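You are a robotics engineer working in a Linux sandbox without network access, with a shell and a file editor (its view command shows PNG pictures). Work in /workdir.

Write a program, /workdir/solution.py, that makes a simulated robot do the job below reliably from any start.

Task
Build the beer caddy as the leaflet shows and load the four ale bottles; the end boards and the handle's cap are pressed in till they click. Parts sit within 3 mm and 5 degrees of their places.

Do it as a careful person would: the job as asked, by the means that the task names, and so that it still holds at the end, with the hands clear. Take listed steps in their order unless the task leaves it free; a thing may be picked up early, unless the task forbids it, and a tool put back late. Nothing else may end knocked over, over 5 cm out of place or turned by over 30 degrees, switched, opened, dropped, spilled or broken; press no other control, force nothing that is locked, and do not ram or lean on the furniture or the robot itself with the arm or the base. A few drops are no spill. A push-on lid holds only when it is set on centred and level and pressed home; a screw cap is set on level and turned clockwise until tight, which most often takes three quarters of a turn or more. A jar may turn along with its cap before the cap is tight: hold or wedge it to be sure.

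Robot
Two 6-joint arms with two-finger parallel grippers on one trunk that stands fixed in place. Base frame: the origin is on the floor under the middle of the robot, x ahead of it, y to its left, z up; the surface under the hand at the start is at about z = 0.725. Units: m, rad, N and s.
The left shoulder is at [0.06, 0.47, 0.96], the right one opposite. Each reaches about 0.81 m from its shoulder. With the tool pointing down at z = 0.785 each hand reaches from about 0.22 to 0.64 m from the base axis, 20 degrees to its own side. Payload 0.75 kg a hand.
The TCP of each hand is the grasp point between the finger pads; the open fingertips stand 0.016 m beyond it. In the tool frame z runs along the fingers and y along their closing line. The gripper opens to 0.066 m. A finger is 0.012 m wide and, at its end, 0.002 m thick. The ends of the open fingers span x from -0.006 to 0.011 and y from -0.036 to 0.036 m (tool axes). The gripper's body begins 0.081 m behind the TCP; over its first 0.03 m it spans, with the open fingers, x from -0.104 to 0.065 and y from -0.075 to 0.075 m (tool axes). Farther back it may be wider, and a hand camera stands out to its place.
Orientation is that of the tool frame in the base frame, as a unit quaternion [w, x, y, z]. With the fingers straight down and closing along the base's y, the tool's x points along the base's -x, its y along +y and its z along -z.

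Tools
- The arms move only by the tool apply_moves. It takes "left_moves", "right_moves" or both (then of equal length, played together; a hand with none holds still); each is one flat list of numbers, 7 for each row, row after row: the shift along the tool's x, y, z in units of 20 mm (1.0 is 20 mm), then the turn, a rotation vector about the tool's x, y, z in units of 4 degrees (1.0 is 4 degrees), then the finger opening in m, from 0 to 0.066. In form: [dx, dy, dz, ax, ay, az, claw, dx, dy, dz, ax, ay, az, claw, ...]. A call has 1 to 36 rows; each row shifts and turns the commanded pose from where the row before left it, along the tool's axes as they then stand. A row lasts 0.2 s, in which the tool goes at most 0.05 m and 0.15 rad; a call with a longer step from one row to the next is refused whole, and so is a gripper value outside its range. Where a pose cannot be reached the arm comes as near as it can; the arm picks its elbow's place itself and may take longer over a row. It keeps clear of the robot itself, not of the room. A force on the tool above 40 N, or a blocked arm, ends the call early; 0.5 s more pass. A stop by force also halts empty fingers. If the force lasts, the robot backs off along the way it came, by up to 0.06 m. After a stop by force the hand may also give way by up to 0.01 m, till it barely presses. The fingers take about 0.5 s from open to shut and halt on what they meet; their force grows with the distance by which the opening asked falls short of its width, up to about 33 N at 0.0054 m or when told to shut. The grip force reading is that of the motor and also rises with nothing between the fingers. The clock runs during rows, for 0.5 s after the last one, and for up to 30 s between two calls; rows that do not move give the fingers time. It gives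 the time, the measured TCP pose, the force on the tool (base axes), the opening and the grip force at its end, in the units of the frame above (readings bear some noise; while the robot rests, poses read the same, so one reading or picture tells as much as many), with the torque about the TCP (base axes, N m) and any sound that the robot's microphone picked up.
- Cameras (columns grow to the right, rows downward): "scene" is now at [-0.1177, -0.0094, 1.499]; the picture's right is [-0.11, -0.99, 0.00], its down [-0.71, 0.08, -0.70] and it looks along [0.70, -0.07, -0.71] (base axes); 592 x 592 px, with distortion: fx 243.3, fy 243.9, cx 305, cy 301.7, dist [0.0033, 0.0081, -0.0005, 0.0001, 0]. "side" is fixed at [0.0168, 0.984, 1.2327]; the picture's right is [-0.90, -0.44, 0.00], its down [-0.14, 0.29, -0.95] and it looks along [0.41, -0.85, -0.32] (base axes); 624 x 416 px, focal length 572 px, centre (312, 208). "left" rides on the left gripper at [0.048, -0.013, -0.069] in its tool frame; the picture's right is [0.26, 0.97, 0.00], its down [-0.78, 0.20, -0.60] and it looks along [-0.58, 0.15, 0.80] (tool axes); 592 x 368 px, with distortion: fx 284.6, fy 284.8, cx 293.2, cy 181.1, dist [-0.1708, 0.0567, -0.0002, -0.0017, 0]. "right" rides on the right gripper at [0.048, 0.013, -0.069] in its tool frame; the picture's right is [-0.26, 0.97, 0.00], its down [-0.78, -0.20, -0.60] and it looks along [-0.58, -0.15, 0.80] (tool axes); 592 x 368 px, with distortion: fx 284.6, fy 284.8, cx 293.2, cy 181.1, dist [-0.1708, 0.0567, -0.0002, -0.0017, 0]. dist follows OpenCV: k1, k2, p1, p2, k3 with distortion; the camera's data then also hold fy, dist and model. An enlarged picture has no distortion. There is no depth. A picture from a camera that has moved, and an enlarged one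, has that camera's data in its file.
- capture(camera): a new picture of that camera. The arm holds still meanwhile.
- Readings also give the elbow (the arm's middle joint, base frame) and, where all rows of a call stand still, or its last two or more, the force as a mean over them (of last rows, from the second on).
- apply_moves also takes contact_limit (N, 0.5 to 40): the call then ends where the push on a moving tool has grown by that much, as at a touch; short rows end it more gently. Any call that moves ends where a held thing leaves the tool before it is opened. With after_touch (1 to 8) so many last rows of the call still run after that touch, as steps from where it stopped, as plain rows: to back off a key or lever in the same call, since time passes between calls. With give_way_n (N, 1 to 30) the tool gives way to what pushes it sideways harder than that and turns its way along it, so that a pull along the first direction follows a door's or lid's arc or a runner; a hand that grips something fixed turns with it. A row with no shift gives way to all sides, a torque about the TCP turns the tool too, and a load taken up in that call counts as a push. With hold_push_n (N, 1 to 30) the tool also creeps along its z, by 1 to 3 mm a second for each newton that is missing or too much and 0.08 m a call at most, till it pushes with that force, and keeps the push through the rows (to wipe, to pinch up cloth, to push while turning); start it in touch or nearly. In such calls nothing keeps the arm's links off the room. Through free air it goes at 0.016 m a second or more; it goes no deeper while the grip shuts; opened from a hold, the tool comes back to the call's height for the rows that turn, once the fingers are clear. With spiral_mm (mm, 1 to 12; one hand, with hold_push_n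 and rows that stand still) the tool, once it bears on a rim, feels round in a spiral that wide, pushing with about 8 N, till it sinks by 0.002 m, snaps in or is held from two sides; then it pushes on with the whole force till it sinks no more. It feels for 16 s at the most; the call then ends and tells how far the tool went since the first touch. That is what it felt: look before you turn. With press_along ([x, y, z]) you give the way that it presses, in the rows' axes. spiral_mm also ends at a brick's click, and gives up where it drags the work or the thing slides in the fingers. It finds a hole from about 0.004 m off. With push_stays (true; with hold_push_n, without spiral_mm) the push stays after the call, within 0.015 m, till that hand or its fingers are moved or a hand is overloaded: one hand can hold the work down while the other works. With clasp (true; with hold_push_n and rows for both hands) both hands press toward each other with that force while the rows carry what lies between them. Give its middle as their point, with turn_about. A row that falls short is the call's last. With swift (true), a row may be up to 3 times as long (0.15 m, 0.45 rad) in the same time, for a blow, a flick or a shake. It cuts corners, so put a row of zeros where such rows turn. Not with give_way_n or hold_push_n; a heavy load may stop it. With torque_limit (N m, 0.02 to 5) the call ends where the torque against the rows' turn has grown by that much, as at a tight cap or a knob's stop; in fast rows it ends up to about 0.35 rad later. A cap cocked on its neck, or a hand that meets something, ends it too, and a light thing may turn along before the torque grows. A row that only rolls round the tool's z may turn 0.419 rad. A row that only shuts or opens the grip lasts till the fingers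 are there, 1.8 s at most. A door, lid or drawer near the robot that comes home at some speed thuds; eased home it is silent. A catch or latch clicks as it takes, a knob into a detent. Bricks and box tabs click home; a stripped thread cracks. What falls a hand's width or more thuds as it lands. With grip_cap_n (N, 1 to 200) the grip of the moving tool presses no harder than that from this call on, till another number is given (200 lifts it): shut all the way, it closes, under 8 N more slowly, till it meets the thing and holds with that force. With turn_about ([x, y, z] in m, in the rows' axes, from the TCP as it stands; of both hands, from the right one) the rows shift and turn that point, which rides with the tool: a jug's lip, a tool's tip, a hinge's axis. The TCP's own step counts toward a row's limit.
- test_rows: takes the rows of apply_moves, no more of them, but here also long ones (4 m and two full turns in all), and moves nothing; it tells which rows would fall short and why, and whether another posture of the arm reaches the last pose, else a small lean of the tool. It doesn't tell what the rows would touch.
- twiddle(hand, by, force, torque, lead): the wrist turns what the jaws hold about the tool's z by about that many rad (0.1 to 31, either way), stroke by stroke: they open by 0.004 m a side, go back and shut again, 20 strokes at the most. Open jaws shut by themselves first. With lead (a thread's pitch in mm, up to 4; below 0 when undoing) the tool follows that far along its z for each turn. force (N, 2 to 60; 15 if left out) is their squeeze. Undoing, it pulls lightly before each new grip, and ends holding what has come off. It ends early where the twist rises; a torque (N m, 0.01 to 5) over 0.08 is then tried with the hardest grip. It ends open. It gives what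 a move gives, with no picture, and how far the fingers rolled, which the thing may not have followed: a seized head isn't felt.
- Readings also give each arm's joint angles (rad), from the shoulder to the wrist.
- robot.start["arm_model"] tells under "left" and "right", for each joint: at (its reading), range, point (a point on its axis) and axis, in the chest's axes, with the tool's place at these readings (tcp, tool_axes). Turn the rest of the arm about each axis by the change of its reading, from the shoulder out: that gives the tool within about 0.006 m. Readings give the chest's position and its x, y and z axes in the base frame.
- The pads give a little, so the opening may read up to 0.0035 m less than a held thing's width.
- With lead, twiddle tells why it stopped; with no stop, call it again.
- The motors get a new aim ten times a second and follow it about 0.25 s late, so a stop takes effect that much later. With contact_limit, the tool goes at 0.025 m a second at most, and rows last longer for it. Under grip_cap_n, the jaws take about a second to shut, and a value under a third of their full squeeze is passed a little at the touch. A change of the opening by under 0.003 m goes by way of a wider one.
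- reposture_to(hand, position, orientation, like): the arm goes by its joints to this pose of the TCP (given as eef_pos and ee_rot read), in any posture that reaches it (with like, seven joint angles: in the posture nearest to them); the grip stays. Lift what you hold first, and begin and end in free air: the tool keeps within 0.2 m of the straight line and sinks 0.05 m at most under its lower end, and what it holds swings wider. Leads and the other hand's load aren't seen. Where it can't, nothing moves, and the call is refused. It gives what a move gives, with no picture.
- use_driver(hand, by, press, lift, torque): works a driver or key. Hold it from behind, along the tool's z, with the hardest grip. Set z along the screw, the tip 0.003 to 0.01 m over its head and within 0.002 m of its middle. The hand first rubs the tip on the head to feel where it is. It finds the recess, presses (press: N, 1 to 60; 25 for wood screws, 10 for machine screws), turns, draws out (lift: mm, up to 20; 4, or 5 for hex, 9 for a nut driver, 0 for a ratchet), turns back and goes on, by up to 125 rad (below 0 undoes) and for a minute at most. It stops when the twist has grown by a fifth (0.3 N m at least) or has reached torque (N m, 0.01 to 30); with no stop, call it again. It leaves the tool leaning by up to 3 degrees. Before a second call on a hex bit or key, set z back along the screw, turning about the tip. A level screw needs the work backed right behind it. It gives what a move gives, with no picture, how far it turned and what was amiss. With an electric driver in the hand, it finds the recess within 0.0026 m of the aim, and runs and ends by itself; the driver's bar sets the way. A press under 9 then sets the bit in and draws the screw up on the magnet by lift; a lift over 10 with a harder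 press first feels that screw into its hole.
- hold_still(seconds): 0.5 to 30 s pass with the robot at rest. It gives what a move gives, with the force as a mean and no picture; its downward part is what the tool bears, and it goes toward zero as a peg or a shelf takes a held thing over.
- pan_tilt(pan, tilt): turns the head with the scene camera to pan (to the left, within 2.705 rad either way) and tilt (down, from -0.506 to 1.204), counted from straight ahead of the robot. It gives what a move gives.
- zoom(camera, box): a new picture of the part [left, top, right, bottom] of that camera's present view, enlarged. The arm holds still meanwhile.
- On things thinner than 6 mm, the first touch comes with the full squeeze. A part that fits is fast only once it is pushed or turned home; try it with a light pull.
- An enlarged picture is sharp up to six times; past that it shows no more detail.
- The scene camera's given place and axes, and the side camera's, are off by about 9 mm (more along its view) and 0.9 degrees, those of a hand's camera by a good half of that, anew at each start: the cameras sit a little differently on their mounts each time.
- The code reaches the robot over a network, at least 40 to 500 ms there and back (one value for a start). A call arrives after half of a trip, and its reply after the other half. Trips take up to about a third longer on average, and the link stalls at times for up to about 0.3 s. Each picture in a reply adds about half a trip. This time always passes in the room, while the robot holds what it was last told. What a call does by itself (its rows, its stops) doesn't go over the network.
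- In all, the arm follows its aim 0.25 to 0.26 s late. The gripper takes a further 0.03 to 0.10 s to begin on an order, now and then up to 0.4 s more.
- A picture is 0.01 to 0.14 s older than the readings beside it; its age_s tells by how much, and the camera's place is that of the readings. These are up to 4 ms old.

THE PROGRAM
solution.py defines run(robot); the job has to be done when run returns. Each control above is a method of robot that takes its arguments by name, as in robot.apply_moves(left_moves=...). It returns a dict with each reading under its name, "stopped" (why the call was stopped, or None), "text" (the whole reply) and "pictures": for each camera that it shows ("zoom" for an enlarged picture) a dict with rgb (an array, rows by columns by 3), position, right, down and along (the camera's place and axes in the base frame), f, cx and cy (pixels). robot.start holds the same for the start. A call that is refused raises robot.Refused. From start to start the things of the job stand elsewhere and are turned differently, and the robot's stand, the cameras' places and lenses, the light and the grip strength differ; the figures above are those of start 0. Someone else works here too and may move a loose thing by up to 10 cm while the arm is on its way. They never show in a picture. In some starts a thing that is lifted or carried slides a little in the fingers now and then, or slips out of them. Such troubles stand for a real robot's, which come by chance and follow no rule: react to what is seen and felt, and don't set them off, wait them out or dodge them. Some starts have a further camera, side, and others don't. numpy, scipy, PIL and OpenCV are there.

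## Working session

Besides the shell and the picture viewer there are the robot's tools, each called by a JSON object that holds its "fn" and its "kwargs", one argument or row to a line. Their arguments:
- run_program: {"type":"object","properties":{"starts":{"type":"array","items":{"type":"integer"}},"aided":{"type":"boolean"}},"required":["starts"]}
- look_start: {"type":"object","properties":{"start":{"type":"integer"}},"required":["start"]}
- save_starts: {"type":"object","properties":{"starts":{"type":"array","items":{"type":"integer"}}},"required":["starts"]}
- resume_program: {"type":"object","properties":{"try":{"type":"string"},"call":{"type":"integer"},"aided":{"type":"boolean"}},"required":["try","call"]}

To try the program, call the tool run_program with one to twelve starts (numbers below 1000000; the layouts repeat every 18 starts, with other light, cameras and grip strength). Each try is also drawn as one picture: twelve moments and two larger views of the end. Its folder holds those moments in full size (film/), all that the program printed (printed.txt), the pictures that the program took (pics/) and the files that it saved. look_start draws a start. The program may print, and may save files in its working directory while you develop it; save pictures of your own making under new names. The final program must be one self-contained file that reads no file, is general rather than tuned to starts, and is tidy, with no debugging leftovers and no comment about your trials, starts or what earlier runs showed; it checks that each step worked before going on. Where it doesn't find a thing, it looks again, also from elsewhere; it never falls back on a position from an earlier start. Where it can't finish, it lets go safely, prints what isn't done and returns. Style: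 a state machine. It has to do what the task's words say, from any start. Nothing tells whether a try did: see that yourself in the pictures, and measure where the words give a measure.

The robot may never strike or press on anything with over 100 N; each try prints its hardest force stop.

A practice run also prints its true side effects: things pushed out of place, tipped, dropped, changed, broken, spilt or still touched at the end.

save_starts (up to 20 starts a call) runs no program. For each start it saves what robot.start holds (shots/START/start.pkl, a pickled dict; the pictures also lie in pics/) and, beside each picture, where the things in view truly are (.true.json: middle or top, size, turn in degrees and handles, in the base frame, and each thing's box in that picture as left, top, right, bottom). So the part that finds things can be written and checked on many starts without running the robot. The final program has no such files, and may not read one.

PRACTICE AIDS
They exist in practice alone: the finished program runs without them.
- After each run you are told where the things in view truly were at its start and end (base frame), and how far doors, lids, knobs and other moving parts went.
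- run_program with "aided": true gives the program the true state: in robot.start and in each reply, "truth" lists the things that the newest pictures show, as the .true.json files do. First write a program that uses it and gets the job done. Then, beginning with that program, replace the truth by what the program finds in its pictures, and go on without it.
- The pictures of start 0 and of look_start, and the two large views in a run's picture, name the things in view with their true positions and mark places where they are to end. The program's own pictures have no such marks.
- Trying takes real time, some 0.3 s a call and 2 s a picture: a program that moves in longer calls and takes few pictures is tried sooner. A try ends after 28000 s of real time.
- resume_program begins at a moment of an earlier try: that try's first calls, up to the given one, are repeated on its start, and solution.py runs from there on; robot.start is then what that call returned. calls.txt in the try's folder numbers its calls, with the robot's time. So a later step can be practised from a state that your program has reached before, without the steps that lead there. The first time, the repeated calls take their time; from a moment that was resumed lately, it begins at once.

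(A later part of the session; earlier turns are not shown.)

```bash
cd /workdir && ls -la . src dev tools runs && wc -l src/*.py dev/*.py
```

```text
.:
total 44
drwxr-xr-x  9 agent agent 4096 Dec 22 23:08 .
drwxr-xr-x 22 root  root  4096 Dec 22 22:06 ..
drwxr-xr-x  3 agent agent 4096 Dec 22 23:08 dev
drwxr-xr-x  2 agent agent 4096 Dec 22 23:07 pics
drwxr-xr-x 18 agent agent 4096 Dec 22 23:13 runs
drwxr-xr-x 20 agent agent 4096 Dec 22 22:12 shots
-rw-r--r--  1 agent agent  880 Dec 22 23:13 solution.py
drwxr-xr-x  2 agent agent 4096 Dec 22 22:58 src
drwxr-xr-x  3 agent agent 4096 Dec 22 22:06 start0
drwxr-xr-x  2 agent agent 4096 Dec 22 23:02 tools

dev:
total 556440
drwxr-xr-x 3 agent agent      4096 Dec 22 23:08 .
drwxr-xr-x 9 agent agent      4096 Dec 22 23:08 ..
drwxr-xr-x 2 agent agent      4096 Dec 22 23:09 __pycache__
-rw-r--r-- 1 agent agent      1010 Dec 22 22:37 an.py
-rw-r--r-- 1 agent agent      2880 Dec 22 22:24 ba.py
-rw-r--r-- 1 agent agent      3898 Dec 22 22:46 ba2.py
-rw-r--r-- 1 agent agent     49180 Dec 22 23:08 caddy.py
-rw-r--r-- 1 agent agent       722 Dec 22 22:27 cm.py
-rw-r--r-- 1 agent agent      1272 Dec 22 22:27 cm2.py
-rw-r--r-- 1 agent agent      2991 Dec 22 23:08 exp.py
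-rw-r--r-- 1 agent agent  91647144 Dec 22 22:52 fdata.pkl
-rw-r--r-- 1 agent agent      1738 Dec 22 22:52 ffit.py
-rw-r--r-- 1 agent agent      2182 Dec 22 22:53 ffit2.py
-rw-r--r-- 1 agent agent 190770487 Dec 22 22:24 fit1.pkl
-rw-r--r-- 1 agent agent      1795 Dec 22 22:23 fit1.py
-rw-r--r-- 1 agent agent 190861725 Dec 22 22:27 fit2.pkl
-rw-r--r-- 1 agent agent  96241532 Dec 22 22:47 fit3.pkl
-rw-r--r-- 1 agent agent       524 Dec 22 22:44 g1.py
-rw-r--r-- 1 agent agent      1111 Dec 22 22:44 g2.py
-rw-r--r-- 1 agent agent      2709 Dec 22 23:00 harness.py
-rw-r--r-- 1 agent agent     90229 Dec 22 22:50 kdata.pkl
-rw-r--r-- 1 agent agent      1748 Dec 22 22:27 kfit.py
-rw-r--r-- 1 agent agent      2216 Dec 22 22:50 kfit2.py
-rw-r--r-- 1 agent agent      1467 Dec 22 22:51 kfit3.py
-rw-r--r-- 1 agent agent      4002 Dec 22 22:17 kin0.py
-rw-r--r-- 1 agent agent      1049 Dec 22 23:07 kreg.py
-rw-r--r-- 1 agent agent      1478 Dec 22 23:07 kreg2.py
-rw-r--r-- 1 agent agent      1248 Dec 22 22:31 lay.py
-rw-r--r-- 1 agent agent      2317 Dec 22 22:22 rect.py
-rw-r--r-- 1 agent agent      1201 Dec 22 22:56 t1.py
-rw-r--r-- 1 agent agent       865 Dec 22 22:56 t2.py
-rw-r--r-- 1 agent agent       508 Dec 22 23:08 t3.py
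-rw-r--r-- 1 agent agent     11722 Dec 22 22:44 vis0.py

runs:
total 72
drwxr-xr-x 18 agent agent 4096 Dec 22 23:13 .
drwxr-xr-x  9 agent agent 4096 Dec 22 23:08 ..
drwxr-xr-x  3 agent agent 4096 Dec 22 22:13 002_start8
drwxr-xr-x  4 agent agent 4096 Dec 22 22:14 003_start7
drwxr-xr-x  4 agent agent 4096 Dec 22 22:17 004_start7
drwxr-xr-x  4 agent agent 4096 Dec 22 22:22 005_start13
drwxr-xr-x  4 agent agent 4096 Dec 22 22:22 005_start14
drwxr-xr-x  4 agent agent 4096 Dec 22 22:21 005_start7
drwxr-xr-x  4 agent agent 4096 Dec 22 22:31 006_start7
drwxr-xr-x  4 agent agent 4096 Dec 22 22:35 007_start7
drwxr-xr-x  4 agent agent 4096 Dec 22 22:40 008_start7
drwxr-xr-x  4 agent agent 4096 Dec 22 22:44 009_start7
drwxr-xr-x  5 agent agent 4096 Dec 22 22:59 010_start0
drwxr-xr-x  3 agent agent 4096 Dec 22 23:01 011_start0
drwxr-xr-x  5 agent agent 4096 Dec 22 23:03 012_start0
drwxr-xr-x  4 agent agent 4096 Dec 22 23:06 013_start0
drwxr-xr-x  5 agent agent 4096 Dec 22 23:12 014_start0
drwxr-xr-x  4 agent agent 4096 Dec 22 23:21 015_start0

src:
total 72
drwxr-xr-x 2 agent agent  4096 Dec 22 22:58 .
drwxr-xr-x 9 agent agent  4096 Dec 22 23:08 ..
-rw-r--r-- 1 agent agent  3081 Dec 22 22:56 a_math.py
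-rw-r--r-- 1 agent agent 12903 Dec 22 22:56 b_shapes.py
-rw-r--r-- 1 agent agent  5888 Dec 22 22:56 c_picture.py
-rw-r--r-- 1 agent agent  2965 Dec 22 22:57 d_linkage.py
-rw-r--r-- 1 agent agent  8597 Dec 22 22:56 e_belief.py
-rw-r--r-- 1 agent agent  9969 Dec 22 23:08 f_arm.py
-rw-r--r-- 1 agent agent  5777 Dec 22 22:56 g_scene.py

tools:
total 20
drwxr-xr-x 2 agent agent 4096 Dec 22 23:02 .
drwxr-xr-x 9 agent agent 4096 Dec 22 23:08 ..
-rw-r--r-- 1 agent agent  125 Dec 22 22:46 build.py
-rw-r--r-- 1 agent agent   76 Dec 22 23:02 last.sh
-rw-r--r-- 1 agent agent  541 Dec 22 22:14 mont.py
   128 src/a_math.py
   298 src/b_shapes.py
   114 src/c_picture.py
    60 src/d_linkage.py
   202 src/e_belief.py
   197 src/f_arm.py
   105 src/g_scene.py
    14 dev/an.py
    46 dev/ba.py
    48 dev/ba2.py
  1104 dev/caddy.py
    11 dev/cm.py
    18 dev/cm2.py
    47 dev/exp.py
    29 dev/ffit.py
    34 dev/ffit2.py
    28 dev/fit1.py
     8 dev/g1.py
    18 dev/g2.py
    47 dev/harness.py
    23 dev/kfit.py
    39 dev/kfit2.py
    24 dev/kfit3.py
    83 dev/kin0.py
    16 dev/kreg.py
    20 dev/kreg2.py
    22 dev/lay.py
    30 dev/rect.py
    18 dev/t1.py
    14 dev/t2.py
     7 dev/t3.py
   168 dev/vis0.py
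  3020 total
```

```bash
cd /workdir && cat src/a_math.py src/b_shapes.py
```

```text
"""Builds the beer caddy as the leaflet shows and loads the four ale bottles.

The arms' readings are too coarse for the fits of this kit, so the program keeps one Kalman filter
over the errors of the arms, the places of the cameras and the poses of all parts, and feeds it by
fitting the parts' edges to pictures. A state machine on top follows the leaflet's steps.
"""
import functools
import itertools

import cv2
import numpy as np
from scipy.sparse.csgraph import dijkstra
from scipy.spatial import ConvexHull, cKDTree
from scipy.spatial.distance import cdist
from scipy.spatial.transform import Rotation

MM = 0.001
DEG = np.pi / 180
X, Y, Z = np.eye(3)
BENCH_Z = 0.725
OPEN = 0.066


# ---------------------------------------------------------------- geometry

def unit(v):
    v = np.asarray(v, float)
    return v / np.maximum(np.linalg.norm(v, axis=-1, keepdims=True), 1e-12)


def norm(v):
    return float(np.linalg.norm(v))


def skew(v):
    return np.array([[0, -v[2], v[1]], [v[2], 0, -v[0]], [-v[1], v[0], 0]])


def rot(vector):
    return cv2.Rodrigues(np.array(vector, float))[0]


def rotvec(R):
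    sine = np.array([R[2, 1] - R[1, 2], R[0, 2] - R[2, 0], R[1, 0] - R[0, 1]]) / 2
    if norm(sine) < 1e-3 and np.trace(R) > 0:
        return sine
    return cv2.Rodrigues(np.ascontiguousarray(R))[0].ravel()


def pose(R=None, at=(0, 0, 0)):
    T = np.eye(4)
    T[:3, 3] = at
    if R is not None:
        T[:3, :3] = R
    return T


def shift(by):
    return pose(None, by)


def turn(vector, about=(0, 0, 0)):
    R = rot(vector)
    return pose(R, about - R @ about)


def inv(T):
    return pose(T[:3, :3].T, -T[:3, :3].T @ T[:3, 3])


def apply(T, points):
    return np.asarray(points) @ T[:3, :3].T + T[:3, 3]


def nudge(twist):
    return pose(rot(twist[3:]), twist[:3])


def twist_of(T):
    return np.r_[T[:3, 3], rotvec(T[:3, :3])]


def spread_of(mm, degrees):
    return np.r_[np.broadcast_to(mm, 3) * MM, np.broadcast_to(degrees, 3) * DEG]


def adjoint(T):
    A = np.zeros((6, 6))
    A[:3, :3] = A[3:, 3:] = T[:3, :3]
    A[:3, 3:] = skew(T[:3, 3]) @ T[:3, :3]
    return A


def blend(A, B, share):
    R = A[:3, :3] @ rot(share * rotvec(A[:3, :3].T @ B[:3, :3]))
    return pose(R, A[:3, 3] + share * (B[:3, 3] - A[:3, 3]))


def ramp(steps):
    """Shares of a way, of 1 / steps each at most, that start and end gently."""
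    count = int(np.ceil(steps)) + 2
    speeds = np.minimum(np.minimum(np.arange(count), np.arange(count)[::-1]) + 1, 3)
    return np.cumsum(speeds) / speeds.sum()


def angle_between(A, B):
    return norm(rotvec(A[:3, :3].T @ B[:3, :3]))


def swing(a, b):
    """The shortest rotation that takes direction a to direction b."""
    axis = skew(a) @ b
    return rot(unit(axis) * np.arctan2(norm(axis), np.dot(a, b)))


def wrap(angle):
    return (angle + np.pi) % (2 * np.pi) - np.pi


def frame(axes, at):
    u, _, vt = np.linalg.svd(np.array(axes, float).T)
    return pose(u @ vt, at)


def lens_pose(picture):
    return frame([picture["right"], picture["down"], picture["along"]], picture["position"])


# ---------------------------------------------------------------- shapes of the kit (drawn in mm)

class Shape:
    """Edges to match in pictures, convex hulls that hide and block, and balls that fill it."""

    def __init__(self, bevel=0.0, pitch=3.0):
        self.bevel, self.pitch = bevel, pitch
        self.edges, self.limbs = np.zeros((0, 14)), np.zeros((0, 5))
        self.hulls, self.corners, self.balls = [], np.zeros((0, 3)), np.zeros((0, 4))
        self.features = 0

    def _stations(self, length):
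        self.features += 2
        count = max(1, int(length / self.pitch + 0.4321))
        return (np.arange(count) + 0.5) / count

    def _edge(self, points, tangent, face, flank, bevel):
        columns = [np.broadcast_to(v, points.shape) for v in (points * MM, tangent, face, flank)]
        rest = np.tile([bevel * MM, self.features], (len(points), 1))
        self.edges = np.vstack([self.edges, np.hstack(columns + [rest])])

    def line(self, a, b, face, flank=None):
        """A straight edge between two faces, or a mark on one."""
        a, b = np.array(a, float), np.array(b, float)
        points = a + np.outer(self._stations(norm(b - a)), b - a)
        if flank is None:
            self._edge(points, unit(b - a), face, face, 0)
        else:
            self._edge(points, unit(b - a), face, flank, self.bevel)

    def ring(self, centre, radius, face, rim=False, bevel=0.0):
        """A circle on a face; a rim is seen from the side too, a band (no face) only from there."""
        axis = face if np.any(face) else Z
        a = 2 * np.pi * self._stations(2 * np.pi * radius)
        out = np.outer(np.cos(a), X) + np.outer(np.sin(a), np.cross(axis, X))
        self._edge(centre + radius * out, np.cross(axis, out), face, out if rim else face, bevel)

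    def outline(self, polygon, u, v, half, origin=(0, 0, 0)):
        """All edges of a plate whose outline runs counter-clockwise in the plane (u, v)."""
        w = np.cross(u, v)
        corners = origin + np.array(polygon) @ [u, v]
        following = np.roll(corners, -1, axis=0)
        flanks = np.cross(unit(following - corners), w)
        for i, (a, b) in enumerate(zip(corners, following)):
            for face in (w, -w):
                self.line(a + half * face, b + half * face, face, flanks[i])
            if np.cross(flanks[i - 1], flanks[i]) @ w > 0.6:
                self.line(a - half * w, a + half * w, flanks[i - 1], flanks[i])

    def limb(self, z0, r0, z1, r1):
        """The silhouette of a cone about z."""
        t = self._stations(np.hypot(z1 - z0, r1 - r0))
        rest = np.tile([*unit([z1 - z0, r0 - r1]), self.features], (len(t), 1))
        rows = np.c_[(z0 + t * (z1 - z0)) * MM, (r0 + t * (r1 - r0)) * MM, rest]
        self.limbs = np.vstack([self.limbs, rows])

    def solid(self, corners):
        corners = np.array(corners, float) * MM
        self.corners = np.vstack([self.corners, corners])
        self.hulls.append(np.unique(ConvexHull(corners).equations.round(6), axis=0))

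    def slab(self, polygon, u, v, half, origin=(0, 0, 0)):
        middle = origin + np.array(polygon) @ [u, v]
        self.solid(np.vstack([middle + half * np.cross(u, v), middle - half * np.cross(u, v)]))

    def box(self, xs, ys, zs):
        self.solid(list(itertools.product(xs, ys, zs)))

    def drum(self, *profile):
        angles = np.arange(12) * np.pi / 6
        self.solid([(r * np.cos(a), r * np.sin(a), z) for z, r in profile for a in angles])

    def beads(self, a, b, radius, end_radius=None):
        a, b = np.r_[a, radius], np.r_[b, end_radius or radius]
        count = int(norm((b - a)[:3]) / max(min(a[3], b[3]), 9)) + 2
        self.balls = np.vstack([self.balls, np.linspace(a, b, count) * MM])

    def samples(self, eye):
        """Points, tangents and feature numbers of the edges as seen from eye, and which face it."""
        point, tangent, face, flank, bevel, feature = np.split(self.edges, [3, 6, 9, 12, 13], 1)
        view = unit(eye - point)
        lit = np.c_[(view * face).sum(1), (view * flank).sum(1)]
        ridge, grazing = unit(face + flank), unit(np.cross(tangent, view))
        grazing *= np.sign((grazing * ridge).sum(1, keepdims=True))
        bulge = np.where(lit.min(1, keepdims=True) > 0, ridge, grazing)
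        parts = [(point + bevel * (bulge - face - flank), tangent, feature[:, 0], lit.max(1) > 0.02)]
        z, r, out, up, feature = self.limbs.T
        cosine = (out * r - up * (eye[2] - z)) / (out * np.hypot(eye[0], eye[1]) + 1e-12)
        for side in (0, 1):
            a = np.arctan2(eye[1], eye[0]) + (2 * side - 1) * np.arccos(np.clip(cosine, -1, 1))
            radial = np.c_[np.cos(a), np.sin(a)]
            parts.append((np.c_[r[:, None] * radial, z], np.c_[-up[:, None] * radial, out],
                          feature + side, np.abs(cosine) < 0.95))
        return [np.concatenate(column) for column in zip(*parts)]


def mirrored(half):
    return half + [(-a, b) for a, b in reversed(half)]


DIM = dict(base_bevel=0, base_foot=.6, bw=95.1, bl=100.2,
           board_bevel=0, ten=39.6, tenh=13.7, bow=94.4, sh=92.7, nin=73.4, nout=83.9, nz=72.3, kx=28.8, kz=170.4, tz=185.5, tr=23.3, hz=186, hr=8.65, bt=6,
           slat_bevel=1.3, sl=99.7, sin=75.4, sout=88.6, snz=20, sh2=40, st=4.1,
           rack_bevel=0, rx=125.1, ry=98.5, rh=6.8, rack_foot=.7,
           rr=8, rl=180.6, tipr=5, tipl=193.5, hdr=14.7, hdl=13.2, hdb=2.9, cr=14.8, ch=20, cb=7, cfoot=1,
           capr=13.4, capz=206.7, bor=30.2, s0=27.9, s1=16.7, n0=13.7, n1=12, lab0=20, lab1=100.8)


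def base_shape(d):
    shape = Shape(d.base_bevel)
    shape.outline(mirrored([(d.bw, -d.bl), (d.bw, d.bl)]), X, Y, 11 - d.base_foot / 2, (11 + d.base_foot / 2) * Z)
    for side in (1, -1):
        slot = [(a, 82 * side + b, 22) for a, b in mirrored([(40.3, -6.3), (40.3, 6.3)])]
        for i in range(4):
            shape.line(slot[i - 1], slot[i], Z)
        for row in (41, -41):
            shape.ring((row, 35 * side, 22), 31, Z)
        shape.beads((-86, 91 * side, 11), (86, 91 * side, 11), 11)
        shape.beads((86 * side, -91, 11), (86 * side, 91, 11), 11)
    shape.box((-95, 95), (-100, 100), (0, 22))
    return shape


def board_shape(d):
    shape = Shape(d.board_bevel)
    crown = [(d.kx, d.kz)] + [(d.tr * np.cos(a), d.tz + d.tr * np.sin(a))
                              for a in np.arange(15, 90, 10) * DEG]
    shape.outline(mirrored([(d.ten, 0), (d.ten, d.tenh), (d.bow, d.tenh), (d.bow, d.sh), (d.nout, d.sh), (d.nout, d.nz),
                            (d.nin, d.nz), (d.nin, d.sh)] + crown), X, Z, d.bt)
    for side in (1, -1):
        shape.ring((0, d.bt * side, d.hz), d.hr, side * Y)
        shape.box((83.4 * side, 95 * side), (-6, 6), (60, 92))
        shape.beads((0, 0, 6), (36 * side, 0, 6), 6)
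        shape.beads((45 * side, 0, 19), (91 * side, 0, 19), 6)
        shape.beads((90 * side, 0, 28), (90 * side, 0, 88), 6)
        shape.beads((70 * side, 0, 90), (7 * side, 0, 202), 6)
    shape.beads((0, 0, 20), (0, 0, 190), 6)
    shape.box((-40, 40), (-6, 6), (0, 20))
    shape.box((-95, 95), (-6, 6), (13.5, 72))
    shape.slab(mirrored([(74.2, 60), (74.2, 92), (29, 170)]), X, Z, 6)
    shape.slab(mirrored([(29, 160)] + crown[::2]), X, Z, 6)
    return shape


def slat_shape(d):
    shape = Shape(d.slat_bevel)
    shape.outline(mirrored([(d.sin, 0), (d.sin, d.snz), (d.sout, d.snz), (d.sout, 0), (d.sl, 0), (d.sl, d.sh2)]),
                  Y, Z, d.st)
    shape.box((-4, 4), (-100, 100), (20, 40))
    for ys in ((-100, -88.6), (-75.4, 75.4), (88.6, 100)):
        shape.box((-4, 4), ys, (0, 30))
    for z in (4, 36):
        shape.beads((0, -97, z), (0, 97, z), 4)
    return shape


def rack_shape(d):
    shape = Shape(d.rack_bevel)
    shape.outline(mirrored([(d.rx, -d.ry), (d.rx, d.ry)]), X, Y, (d.rh - d.rack_foot) / 2, (d.rh + d.rack_foot) / 2 * Z)
    shape.box((-125, 125), (-100, 100), (0, 8))
    for x, half, top in ((-40, 11, 23), (5, 11, 23), (52, 13, 40), (102, 13, 40)):
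        shape.box((x - half, x + half), (-36, 36), (0, top))
    for y in (-50, 50):
        shape.box((-110, -80), (y - 6, y + 6), (0, 27))
    return shape


def handle_shape(d):
    shape = Shape(pitch=2.0)
    shape.limb(1, d.rr, 177, d.rr)
    shape.limb(181, d.tipr, 191, d.tipr)
    shape.limb(-11, d.hdr, -1, d.hdr)
    shape.ring(0 * Z, d.hdr, Z, True, 0.5)
    shape.ring(0 * Z, d.rr, 0 * Z, True)
    shape.ring(d.rl * Z, d.rr, Z, True, 1.5)
    shape.ring(d.tipl * Z, d.tipr, Z, True, 1.5)
    shape.ring(-d.hdl * Z, d.hdr, -Z, True, d.hdb)
    shape.drum((-14, 11), (-10, 15), (0, 15))
    shape.drum((-5, 8), (178, 8))
    shape.drum((170, 5), (192, 5))
    shape.beads(-7 * Z, -7 * Z, 16)
    shape.beads(5 * Z, 186 * Z, 8)
    return shape


def cap_shape(d):
    shape = Shape(pitch=1.5)
    shape.limb(1, d.cr, 13, d.cr)
    shape.ring(d.cfoot * Z, d.cr, -Z, True, 0.5)
    shape.ring(d.ch * Z, d.cr, Z, True, d.cb)
    shape.drum((0, 14.7), (13, 14.7), (17.5, 10))
    for side in (1, -1):
        shape.beads((-5, 5 * side, 9), (5, 5 * side, 9), 9)
    return shape


def bottle_shape(d):
    shape = Shape(pitch=2.5)
    shape.limb(22, d.bor, 108, d.bor)
    shape.limb(122, d.s0, 148, d.s1)
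    shape.limb(160, d.n0, 190, d.n1)
    shape.ring(d.capz * Z, d.capr, Z, True, 1.0)
    shape.ring(d.lab1 * Z, d.bor, 0 * Z, True)
    shape.drum((0, 30), (114, 30), (153, 14))
    shape.drum((150, 13), (198, 11.5))
    shape.drum((198, 14.5), (205.5, 12.5))
    shape.beads(30 * Z, 110 * Z, 30)
    shape.beads(130 * Z, 155 * Z, 22, 14)
    shape.beads(170 * Z, 196 * Z, 14)
    for side in (1, -1):
        shape.beads((-20, 10 * side, 8), (20, 10 * side, 8), 8)
        shape.beads((-9, 21 * side, 8), (9, 21 * side, 8), 8)
    return shape


@functools.lru_cache(None)
def finger_shape(opening):
    """Both fingers, in the tool's frame."""
    shape = Shape(pitch=1.0)
    for side in (1, -1):
        def at(x, y, z):
            return np.array([x + 2.7, side * (opening / 2 / MM + y), z])
        shape.line(at(5, 2.8, 16.5), at(11.4, 10.5, -8.5), X)
        shape.line(at(-5, 0.4, 16.5), at(-11.4, 2, -8.5), X)
        shape.line(at(-5, 0.4, 16.5), at(5, 0.4, 16.5), X)
        shape.solid([at(x * s, y, z) for s in (1, -1) for x, y, z in (
            (6.5, -1.2, 18), (6.5, 4, 18), (19, 19, -20), (28, 3, -42), (28, 27, -42),
            (22, 5, -70), (22, 28, -70))])
        for s in (1, -1):
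            shape.beads(at(4 * s, 2, 13), at(8 * s, 6, -8), 3.5, 6)
            shape.beads(at(10 * s, 9, -17), at(16 * s, 15, -42), 8, 12)
        shape.beads(at(-10, 16, -60), at(10, 16, -60), 13)
    return shape


def gripper_shape():
    shape = Shape()
    shape.box((-22, 22), (-78, 78), (-98, -69))
    shape.box((-118, -30), (-23, 23), (-135, -93))
    shape.box((-38, 34), (-34, 34), (-230, -88))
    for side in (1, -1):
        shape.beads((9 * side, -66, -83), (9 * side, 66, -83), 15)
        shape.beads((24 * side, -20, -90), (24 * side, 20, -90), 14)
        shape.beads((-102, 9 * side, -110), (-60, 9 * side, -124), 19)
        shape.beads((53, 13 * side, -78), (53, 13 * side, -78), 14)
    shape.beads((-10, 0, -118), (0, 0, -205), 34, 38)
    return shape


def block_shape(xs, ys, zs):
    shape = Shape()
    shape.box(xs, ys, zs)
    return shape


def room_shape():
    """The bench and what stands round the kit, from the bench's front edge before the rack."""
    shape = Shape()
    shape.box((0, 700), (-1200, 800), (-100, 0))
    shape.slab([(322, 0), (700, 0), (700, 215), (490, 215), (322, 8)], X, Z, 1200)
    shape.box((338, 700), (-1200, 800), (280, 330))
    shape.box((350, 700), (-1200, 800), (330, 460))
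    shape.box((0, 330), (120, 800), (0, 50))
    shape.box((0, 330), (-1200, -580), (0, 60))
    shape.box((215, 330), (-1200, -595), (0, 132))
    return shape


def kit_shapes(dims):
    d = type("D", (), dims)
    return dict(base=base_shape(d), board=board_shape(d), slat=slat_shape(d), rack=rack_shape(d),
                handle=handle_shape(d), cap=cap_shape(d), bottle=bottle_shape(d))


SHAPES = kit_shapes(DIM)
GRIPPER = gripper_shape()
ROOM = room_shape()
TRUNK = block_shape((-300, 175), (-700, 700), (0, 835))
FOREARM = block_shape((-32, 32), (-36, 36), (-330, 20))


def hidden(hulls, eye, points):
    """Which points lie behind one of the hulls, as seen from eye."""
    planes = np.vstack(hulls)
    starts = np.cumsum([0] + [len(hull) for hull in hulls[:-1]])
    slope = planes[:, :3] @ (points - eye).T
    slope[np.abs(slope) < 1e-12] = 1e-12
    cut = -(planes[:, :3] @ eye + planes[:, 3] + 0.6 * MM)[:, None] / slope
    enter = np.maximum.reduceat(np.where(slope < 0, cut, 0), starts)
    leave = np.minimum.reduceat(np.where(slope > 0, cut, 1), starts)
    return ((enter < leave) & (enter < 1) & (leave > 0)).any(0)


def placed(hulls, T):
    back = inv(T)
    return [hull @ back for hull in hulls]
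```

```bash
cd /workdir && cat src/c_picture.py src/d_linkage.py
```

```text
# ---------------------------------------------------------------- pictures

class Lens:
    """A pinhole camera."""

    def __init__(self, data, enlarged=1):
        self.f = data["f"] * enlarged
        self.centre = np.array([data["cx"], data["cy"]]) * enlarged - 0.5
        self.size = np.array(np.shape(data["rgb"])[1::-1]) * enlarged

    def project(self, points):
        return self.f * points[..., :2] / np.maximum(points[..., 2:], 1e-3) + self.centre

    def shows(self, points):
        pixels = self.project(points)
        return (points[..., 2] > 0.02) & ((pixels > 4) & (pixels < self.size - 5)).all(-1)

    def ray(self, pixel):
        return np.r_[(pixel - self.centre) / self.f, 1]


class Picture(Lens):
    """An undistorted picture and its edges."""

    BINS = 12

    def __init__(self, data, camera=None):
        super().__init__(data)
        self.camera, self.rgb = camera, np.ascontiguousarray(data["rgb"], np.uint8)
        self.log = np.log(cv2.GaussianBlur(self.rgb.astype(np.float32), (0, 0), 0.8) + 25)
        self._distances = None

    def edge_distance(self, pixels, normals):
        """How far each pixel lies from the nearest edge that runs the same way."""
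        if self._distances is None:
            smooth = cv2.GaussianBlur(self.log, (0, 0), 0.7)
            gx, gy = (cv2.Sobel(smooth, cv2.CV_32F, *way) * 1250 for way in ((1, 0), (0, 1)))
            edges = cv2.Canny(gx.astype(np.int16), gy.astype(np.int16), 170, 350, L2gradient=True)
            twice = np.arctan2(2 * (gx * gy).sum(2), (gx * gx - gy * gy).sum(2))
            self._distances = np.array([cv2.distanceTransform(np.uint8(
                (edges == 0) | (np.cos(twice - 2 * np.pi * k / self.BINS) < 0.83)), cv2.DIST_L2, 3)
                for k in range(self.BINS)])
        way = np.rint(np.arctan2(normals[..., 1], normals[..., 0]) * self.BINS / np.pi).astype(int)
        cell = np.clip(np.rint(pixels).astype(int), 0, self.size - 1)
        return self._distances[way % self.BINS, cell[..., 1], cell[..., 0]]

    def match(self, pixels, normals, spread):
        """For each pixel the offset along its normal to the likeliest edge, and that edge's weight."""
        steps = np.arange(-int(3 * spread) - 4, int(3 * spread) + 5)
        across = pixels[:, None] + steps[:, None] * normals[:, None]
        along = normals[:, None, ::-1] * [-1, 1]
        profile = sum(cv2.remap(self.log, np.float32(across + k * along), None, cv2.INTER_LINEAR,
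                                borderMode=cv2.BORDER_REPLICATE) for k in range(-2, 3)) / 5
        slope = np.sqrt(((profile[:, 2:] - profile[:, :-2]) ** 2).mean(2)) / 2
        before, here, after = slope[:, :-2], slope[:, 1:-1], slope[:, 2:]
        peak = (here > before) & (here >= after) & (here > 0.008)
        offset = steps[2:-2] + peak * (before - after) / np.minimum(before - 2 * here + after, -1e-9) / 2
        merit = peak * np.minimum(here, 0.08) * np.exp(-0.5 * (offset / spread) ** 2)
        best = np.arange(len(pixels)), merit.argmax(1)
        return offset[best], peak[best] * np.clip((here[best] - 0.008) / 0.022, 0, 1)


class Outline:
    """The visible edge samples of some parts in a picture, and how they move with each part."""

    def __init__(self, picture, shapes, poses, hulls):
        columns = []
        for index, (shape, T) in enumerate(zip(shapes, poses)):
            points, tangents, features, facing = shape.samples(inv(T)[:3, 3])
            keep = facing & picture.shows(apply(T, points))
            if keep.any() and hulls:
                keep[keep] = ~hidden(hulls, np.zeros(3), apply(T, points[keep]))
            columns.append((points[keep], tangents[keep], features[keep] + 1000 * index,
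                            np.full(keep.sum(), index), np.flatnonzero(keep)))
        self.points, self.tangents, features, self.owner, self.rows = map(np.concatenate, zip(*columns))
        self.feature = np.unique(features, return_inverse=True)[1]
        self.picture = picture
        self.move(poses)
        a, b = cKDTree(self.pixels).query_pairs(4.5, output_type="ndarray").T
        crowded = np.abs(((self.pixels[a] - self.pixels[b]) * self.normals[a]).sum(1)) > 0.7
        self.apart = np.ones(len(self))
        self.apart[np.r_[a[crowded], b[crowded]]] = 0.15

    def __len__(self):
        return len(self.points)

    def move(self, poses):
        T = np.array(poses)[self.owner]
        R = T[:, :3, :3]
        seen = np.einsum("nij,nj->ni", R, self.points) + T[:, :3, 3]
        self.scale = self.picture.f / np.maximum(seen[:, 2], 0.01)
        self.pixels = self.picture.project(seen)
        slide = (R[:, :2] - (seen[:, :2] / seen[:, 2:])[..., None] * R[:, 2:]) * self.scale[:, None, None]
        along = np.einsum("nij,nj->ni", slide, self.tangents)
        self.length = np.minimum(np.linalg.norm(along, axis=1) / self.scale * 1.5, 1)
        self.normals = unit(along)[:, ::-1] * [-1, 1]
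        flow = np.zeros((len(self), 2, len(poses), 6))
        flow[np.arange(len(self)), :, self.owner] = np.concatenate(
            [slide, np.cross(self.points[:, None], slide)], 2)
        self.flow = flow.reshape(len(self), 2, 6 * len(poses))
        self.slope = np.einsum("ni,nij->nj", self.normals, self.flow)

    def information(self, weights, offsets):
        """Normal equations of the offsets; all samples of one edge share a small bias."""
        weights = weights * self.length / 0.5 ** 2
        rows = np.c_[self.slope, offsets]
        bias = np.hypot(0.1 * MM * self.scale, 0.15)
        shared = np.zeros((self.feature.max() + 1, rows.shape[1]))
        np.add.at(shared, self.feature, rows * (weights * bias)[:, None])
        shared /= np.sqrt(1 + np.bincount(self.feature, weights * bias ** 2))[:, None]
        normal = rows.T @ (rows * weights[:, None]) - shared.T @ shared
        return normal[:-1, :-1], normal[:-1, -1]


# ---------------------------------------------------------------- the arm's linkage

class Linkage:
    """Kinematics of one arm from its shoulder, for one or many postures at a time."""

    AXES = (2, 1, 1, 2, 1, 2)

    def __init__(self, model):
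        at, limits, points, axes = (np.delete(model[key], 2, 0) for key in ("at", "range", "point", "axis"))
        upper, fore, hand = points[2] - points[1], points[4] - points[2], model["tcp"] - points[4]
        self.shoulder = points[1]
        self.lengths = (0, norm(upper), norm(fore), 0, 0, norm(hand))
        self.signs = np.where(np.array(self.AXES) == 2, axes[0][2], 1)
        bend = np.arctan2(upper @ np.cross(axes[1], Z), upper[2]) - at[1]
        self.bends = np.array([0, bend, -bend, 0, 0, 0])
        self.low, self.high = limits[:, 0] + 0.1, limits[:, 1] - 0.1
        self.low[2], self.low[4] = bend + 0.3, 0.25

    def links(self, q):
        angles = q * self.signs + self.bends
        frames = [np.eye(4)]
        for joint, (axis, length) in enumerate(zip(self.AXES, self.lengths)):
            a, b = (axis + 1) % 3, (axis + 2) % 3
            hinge = np.zeros(angles.shape[:-1] + (4, 4)) + np.eye(4)
            hinge[..., a, a] = hinge[..., b, b] = np.cos(angles[..., joint])
            hinge[..., b, a] = np.sin(angles[..., joint])
            hinge[..., a, b] = -hinge[..., b, a]
            hinge[..., :3, 3] = length * hinge[..., :3, 2]
            frames.append(frames[-1] @ hinge)
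        return frames

    def tool(self, q):
        return self.links(q)[-1]

    def jacobian(self, q):
        """The tool's twist, in its own frame, for a turn of each joint."""
        frames = self.links(q)
        back = inv(frames[-1])
        return np.array([adjoint(back @ T)[:, 3 + axis] for T, axis in zip(frames, self.AXES)]).T * self.signs

    def solve(self, T):
        """The posture for a tool pose; beyond the reach the elbow comes out straight."""
        _, upper, fore, _, _, hand = self.lengths
        x, y, z = np.moveaxis(T[..., :3, 3] - hand * T[..., :3, 2], -1, 0)
        cosine = (x * x + y * y + z * z - upper ** 2 - fore ** 2) / (2 * upper * fore)
        elbow = np.arccos(np.clip(cosine, -1, 1))
        lift = np.arctan2(np.hypot(x, y), z) - np.arctan2(fore * np.sin(elbow), upper + fore * np.cos(elbow))
        angles = np.stack([np.arctan2(y, x), lift, elbow, 0 * x, 0 * x, 0 * x], -1)
        forearm = self.tool((angles - self.bends) * self.signs)
        R = np.swapaxes(forearm[..., :3, :3], -1, -2) @ T[..., :3, :3]
        angles[..., 3] = np.arctan2(R[..., 1, 2], R[..., 0, 2])
        angles[..., 4] = np.arccos(np.clip(R[..., 2, 2], -1, 1))
        angles[..., 5] = np.arctan2(R[..., 2, 1], -R[..., 2, 0])
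        return (angles - self.bends) * self.signs

    def slack(self, q):
        """How far a posture keeps from the limits, the straight elbow and the straight wrist."""
        return np.minimum(q - self.low, self.high - q).min(-1)
```

```bash
cd /workdir && cat src/e_belief.py
```

```text
# ---------------------------------------------------------------- what is believed to be where

class Belief:
    """The joint covariance of the errors of all frames."""

    def __init__(self):
        self.frames, self.cov = [], np.zeros((0, 0))
        self.random = np.random.default_rng(0)

    def correct(self, error):
        for member in self.frames:
            member.correct(error[member.states])

    def fit(self, picture, parts, hulls, least):
        """Fits the parts' edges to the picture; keeps the result if that share of them is met."""
        fit = Fit(self, picture, parts, hulls)
        before = [member.save() for member in self.frames]
        share = fit.run()
        if share is not None and share >= least:
            self.cov = self.cov - fit.gain
        else:
            for member, saved in zip(self.frames, before):
                member.restore(saved)
        return share


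class Frame:
    """A pose on a parent frame (None: the room), with six error states in the belief."""

    def __init__(self, belief, parent, T, spread):
        self.belief, self.states = belief, slice(len(belief.cov), len(belief.cov) + 6)
        belief.frames.append(self)
        belief.cov = np.pad(belief.cov, (0, 6))
        self.gain = np.eye(6)
        self.reset(parent, T, spread)

    def reset(self, parent, T, spread):
        self.parent, self.T = parent, T
        self.fade(0, spread)

    def fade(self, kept, spread):
        cov = self.belief.cov
        cov[self.states] *= kept
        cov[:, self.states] *= kept
        self.loosen(spread * np.sqrt(1 - kept ** 2))

    def loosen(self, spread, about=np.eye(4)):
        """Allows for a motion of the given spread, in the axes of a frame placed on this one."""
        motion = adjoint(about) * spread
        self.belief.cov[self.states, self.states] += motion @ motion.T

    def world(self):
        return self.T if self.parent is None else self.parent.world() @ self.T

    def seen_from(self, other):
        return self.world() if other is None else inv(other.world()) @ self.world()

    def jacobian(self, other=None):
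        """How this frame moves, in its own axes and against the other one, with the error states."""
        if self.parent is None:
            J = np.zeros((6, len(self.belief.cov)))
        else:
            J = adjoint(inv(self.T)) @ self.parent.jacobian()
        J[:, self.states] += self.gain
        return J if other is None else J - adjoint(other.seen_from(self)) @ other.jacobian()

    def doubt(self, other=None, about=np.eye(4)):
        J = adjoint(inv(about)) @ self.jacobian(other)
        return np.sqrt(np.abs(np.diag(J @ self.belief.cov @ J.T)))

    def attach(self, parent):
        change = np.eye(len(self.belief.cov))
        change[self.states] = self.jacobian(parent)
        self.belief.cov = change @ self.belief.cov @ change.T
        self.parent, self.T = parent, self.seen_from(parent)

    def pin(self, other, T, spread, about=np.eye(4)):
        """Takes it as measured, within spread, that this frame stands at T on the other one."""
        lever, cov = adjoint(inv(about)), self.belief.cov
        J = lever @ self.jacobian(other)
        gain = np.linalg.solve(J @ cov @ J.T + np.diag(spread ** 2), J @ cov).T
        self.belief.correct(gain @ twist_of(inv(self.seen_from(other) @ about) @ T @ about))
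        cov = cov - gain @ J @ cov
        self.belief.cov = (cov + cov.T) / 2

    def correct(self, error):
        self.T = self.T @ nudge(error)

    def save(self):
        return self.T

    def restore(self, saved):
        self.T = saved


class Joints(Frame):
    """The end of a linkage; its error states are the offsets of the joints' readings."""

    def __init__(self, belief, parent, linkage, spread):
        super().__init__(belief, parent, np.eye(4), spread)
        self.linkage, self.read, self.offsets = linkage, np.zeros(6), np.zeros(6)

    def correct(self, error):
        self.restore(self.offsets + error)

    def save(self):
        return self.offsets

    def restore(self, saved):
        self.offsets = saved
        self.T, self.gain = self.linkage.tool(self.read + saved), self.linkage.jacobian(self.read + saved)


class Part(Frame):
    def __init__(self, belief, name, shape, parent=None, T=np.eye(4), spread=np.zeros(6)):
        super().__init__(belief, parent, T, spread)
        self.name, self.shape = name, shape

    def hulls(self):
        return placed(self.shape.hulls, self.world())

    def balls(self, T):
        return np.c_[apply(T, self.shape.balls[:, :3]), self.shape.balls[:, 3]]


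class Fit:
    """One update of the belief: a random search within its doubt, then robust least squares."""

    FEWEST = 14

    def __init__(self, belief, picture, parts, hulls):
        self.belief, self.picture, self.parts, self.hulls = belief, picture, parts, hulls
        J = self.jacobian()
        values, vectors = np.linalg.eigh(J @ belief.cov @ J.T)
        self.basis = belief.cov @ J.T @ vectors[:, values > 1e-12] / np.sqrt(values[values > 1e-12])
        self.moved = np.zeros(self.basis.shape[1])
        self.outline = self.gain = None

    def jacobian(self):
        return np.vstack([part.jacobian(self.picture.camera) for part in self.parts])

    def poses(self):
        return [part.seen_from(self.picture.camera) for part in self.parts]

    def trace(self):
        self.outline = Outline(self.picture, [part.shape for part in self.parts], self.poses(), self.hulls())
        return len(self.outline) >= self.FEWEST

    def step(self, by):
        self.moved += by
        self.belief.correct(self.basis @ by)
        self.outline.move(self.poses())

    def search(self, widest):
        """Anneals a swarm of guesses, up to widest pixels off, on the distances to the picture's edges."""
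        random, outline = self.belief.random, self.outline
        some = random.permutation(len(outline))[:220]
        flow = outline.flow[some].reshape(2 * len(some), -1) @ self.jacobian() @ self.basis
        _, sizes, ways = np.linalg.svd(flow / np.sqrt(len(some)), full_matrices=False)
        sizes, ways = sizes[sizes > 0.7][:9], ways[sizes > 0.7][:9]
        reach = np.minimum(sizes, widest)
        if norm(reach) < 2:
            return
        flow, pixels = np.float32(ways @ flow.T), np.float32(outline.pixels[some])
        count = int(np.clip(60 * np.prod(np.maximum(reach / 3, 1)), 600, 40000))
        swarm = random.normal(size=(count, len(ways))) * 1.3 * reach / sizes
        for level in 12 * 0.72 ** np.arange(7):
            if level > 2 * norm(reach):
                continue
            for used, kept in ((45, 1500), (220, int(10 * level))):
                if len(swarm) > kept:
                    shifts = (np.float32(swarm) @ flow[:, :2 * used]).reshape(len(swarm), -1, 2)
                    distance = self.picture.edge_distance(pixels[:used] + shifts, outline.normals[some[:used]])
                    surprise = ((swarm + ways @ self.moved) ** 2).sum(1)
                    swarm = swarm[np.argsort(np.minimum(distance / level, 1).mean(1) + 0.003 * surprise)[:kept]]
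            best, young = swarm[0], np.repeat(swarm, 1200 // len(swarm), 0)
            swarm = np.vstack([swarm, young + random.normal(size=young.shape) / np.hypot(1.5, 2.5 * sizes / level)])
        self.step(best @ ways)

    def run(self):
        """The share of the visible edges that the picture bears out; None if too few are in view."""
        for widest in (np.inf, 4):
            if self.trace():
                self.search(widest)
        if not self.trace():
            return None
        outline, prior = self.outline, np.eye(len(self.moved))
        for spread in (2.5, 1.8, 1.3, 1.0, 1.0):
            offsets, strength = self.picture.match(outline.pixels, outline.normals, spread)
            motion, step = self.jacobian() @ self.basis, 0 * self.moved
            for _ in range(3):
                misses = offsets - outline.slope @ motion @ step
                weights = strength * outline.apart / (1 + (misses / (0.8 * spread)) ** 2) ** 2
                normal, pull = outline.information(weights, offsets)
                after = np.linalg.inv(prior + motion.T @ normal @ motion)
                step = after @ (motion.T @ pull - self.moved)
            self.step(step)
        self.gain = self.basis @ (prior - (after + after.T) / 2) @ self.basis.T
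        self.met = np.minimum(3 * strength, 1) * (np.abs(misses) < np.hypot(0.9, 0.4 * MM * outline.scale))
        return np.average(self.met, weights=outline.length * outline.apart + 1e-6)
```

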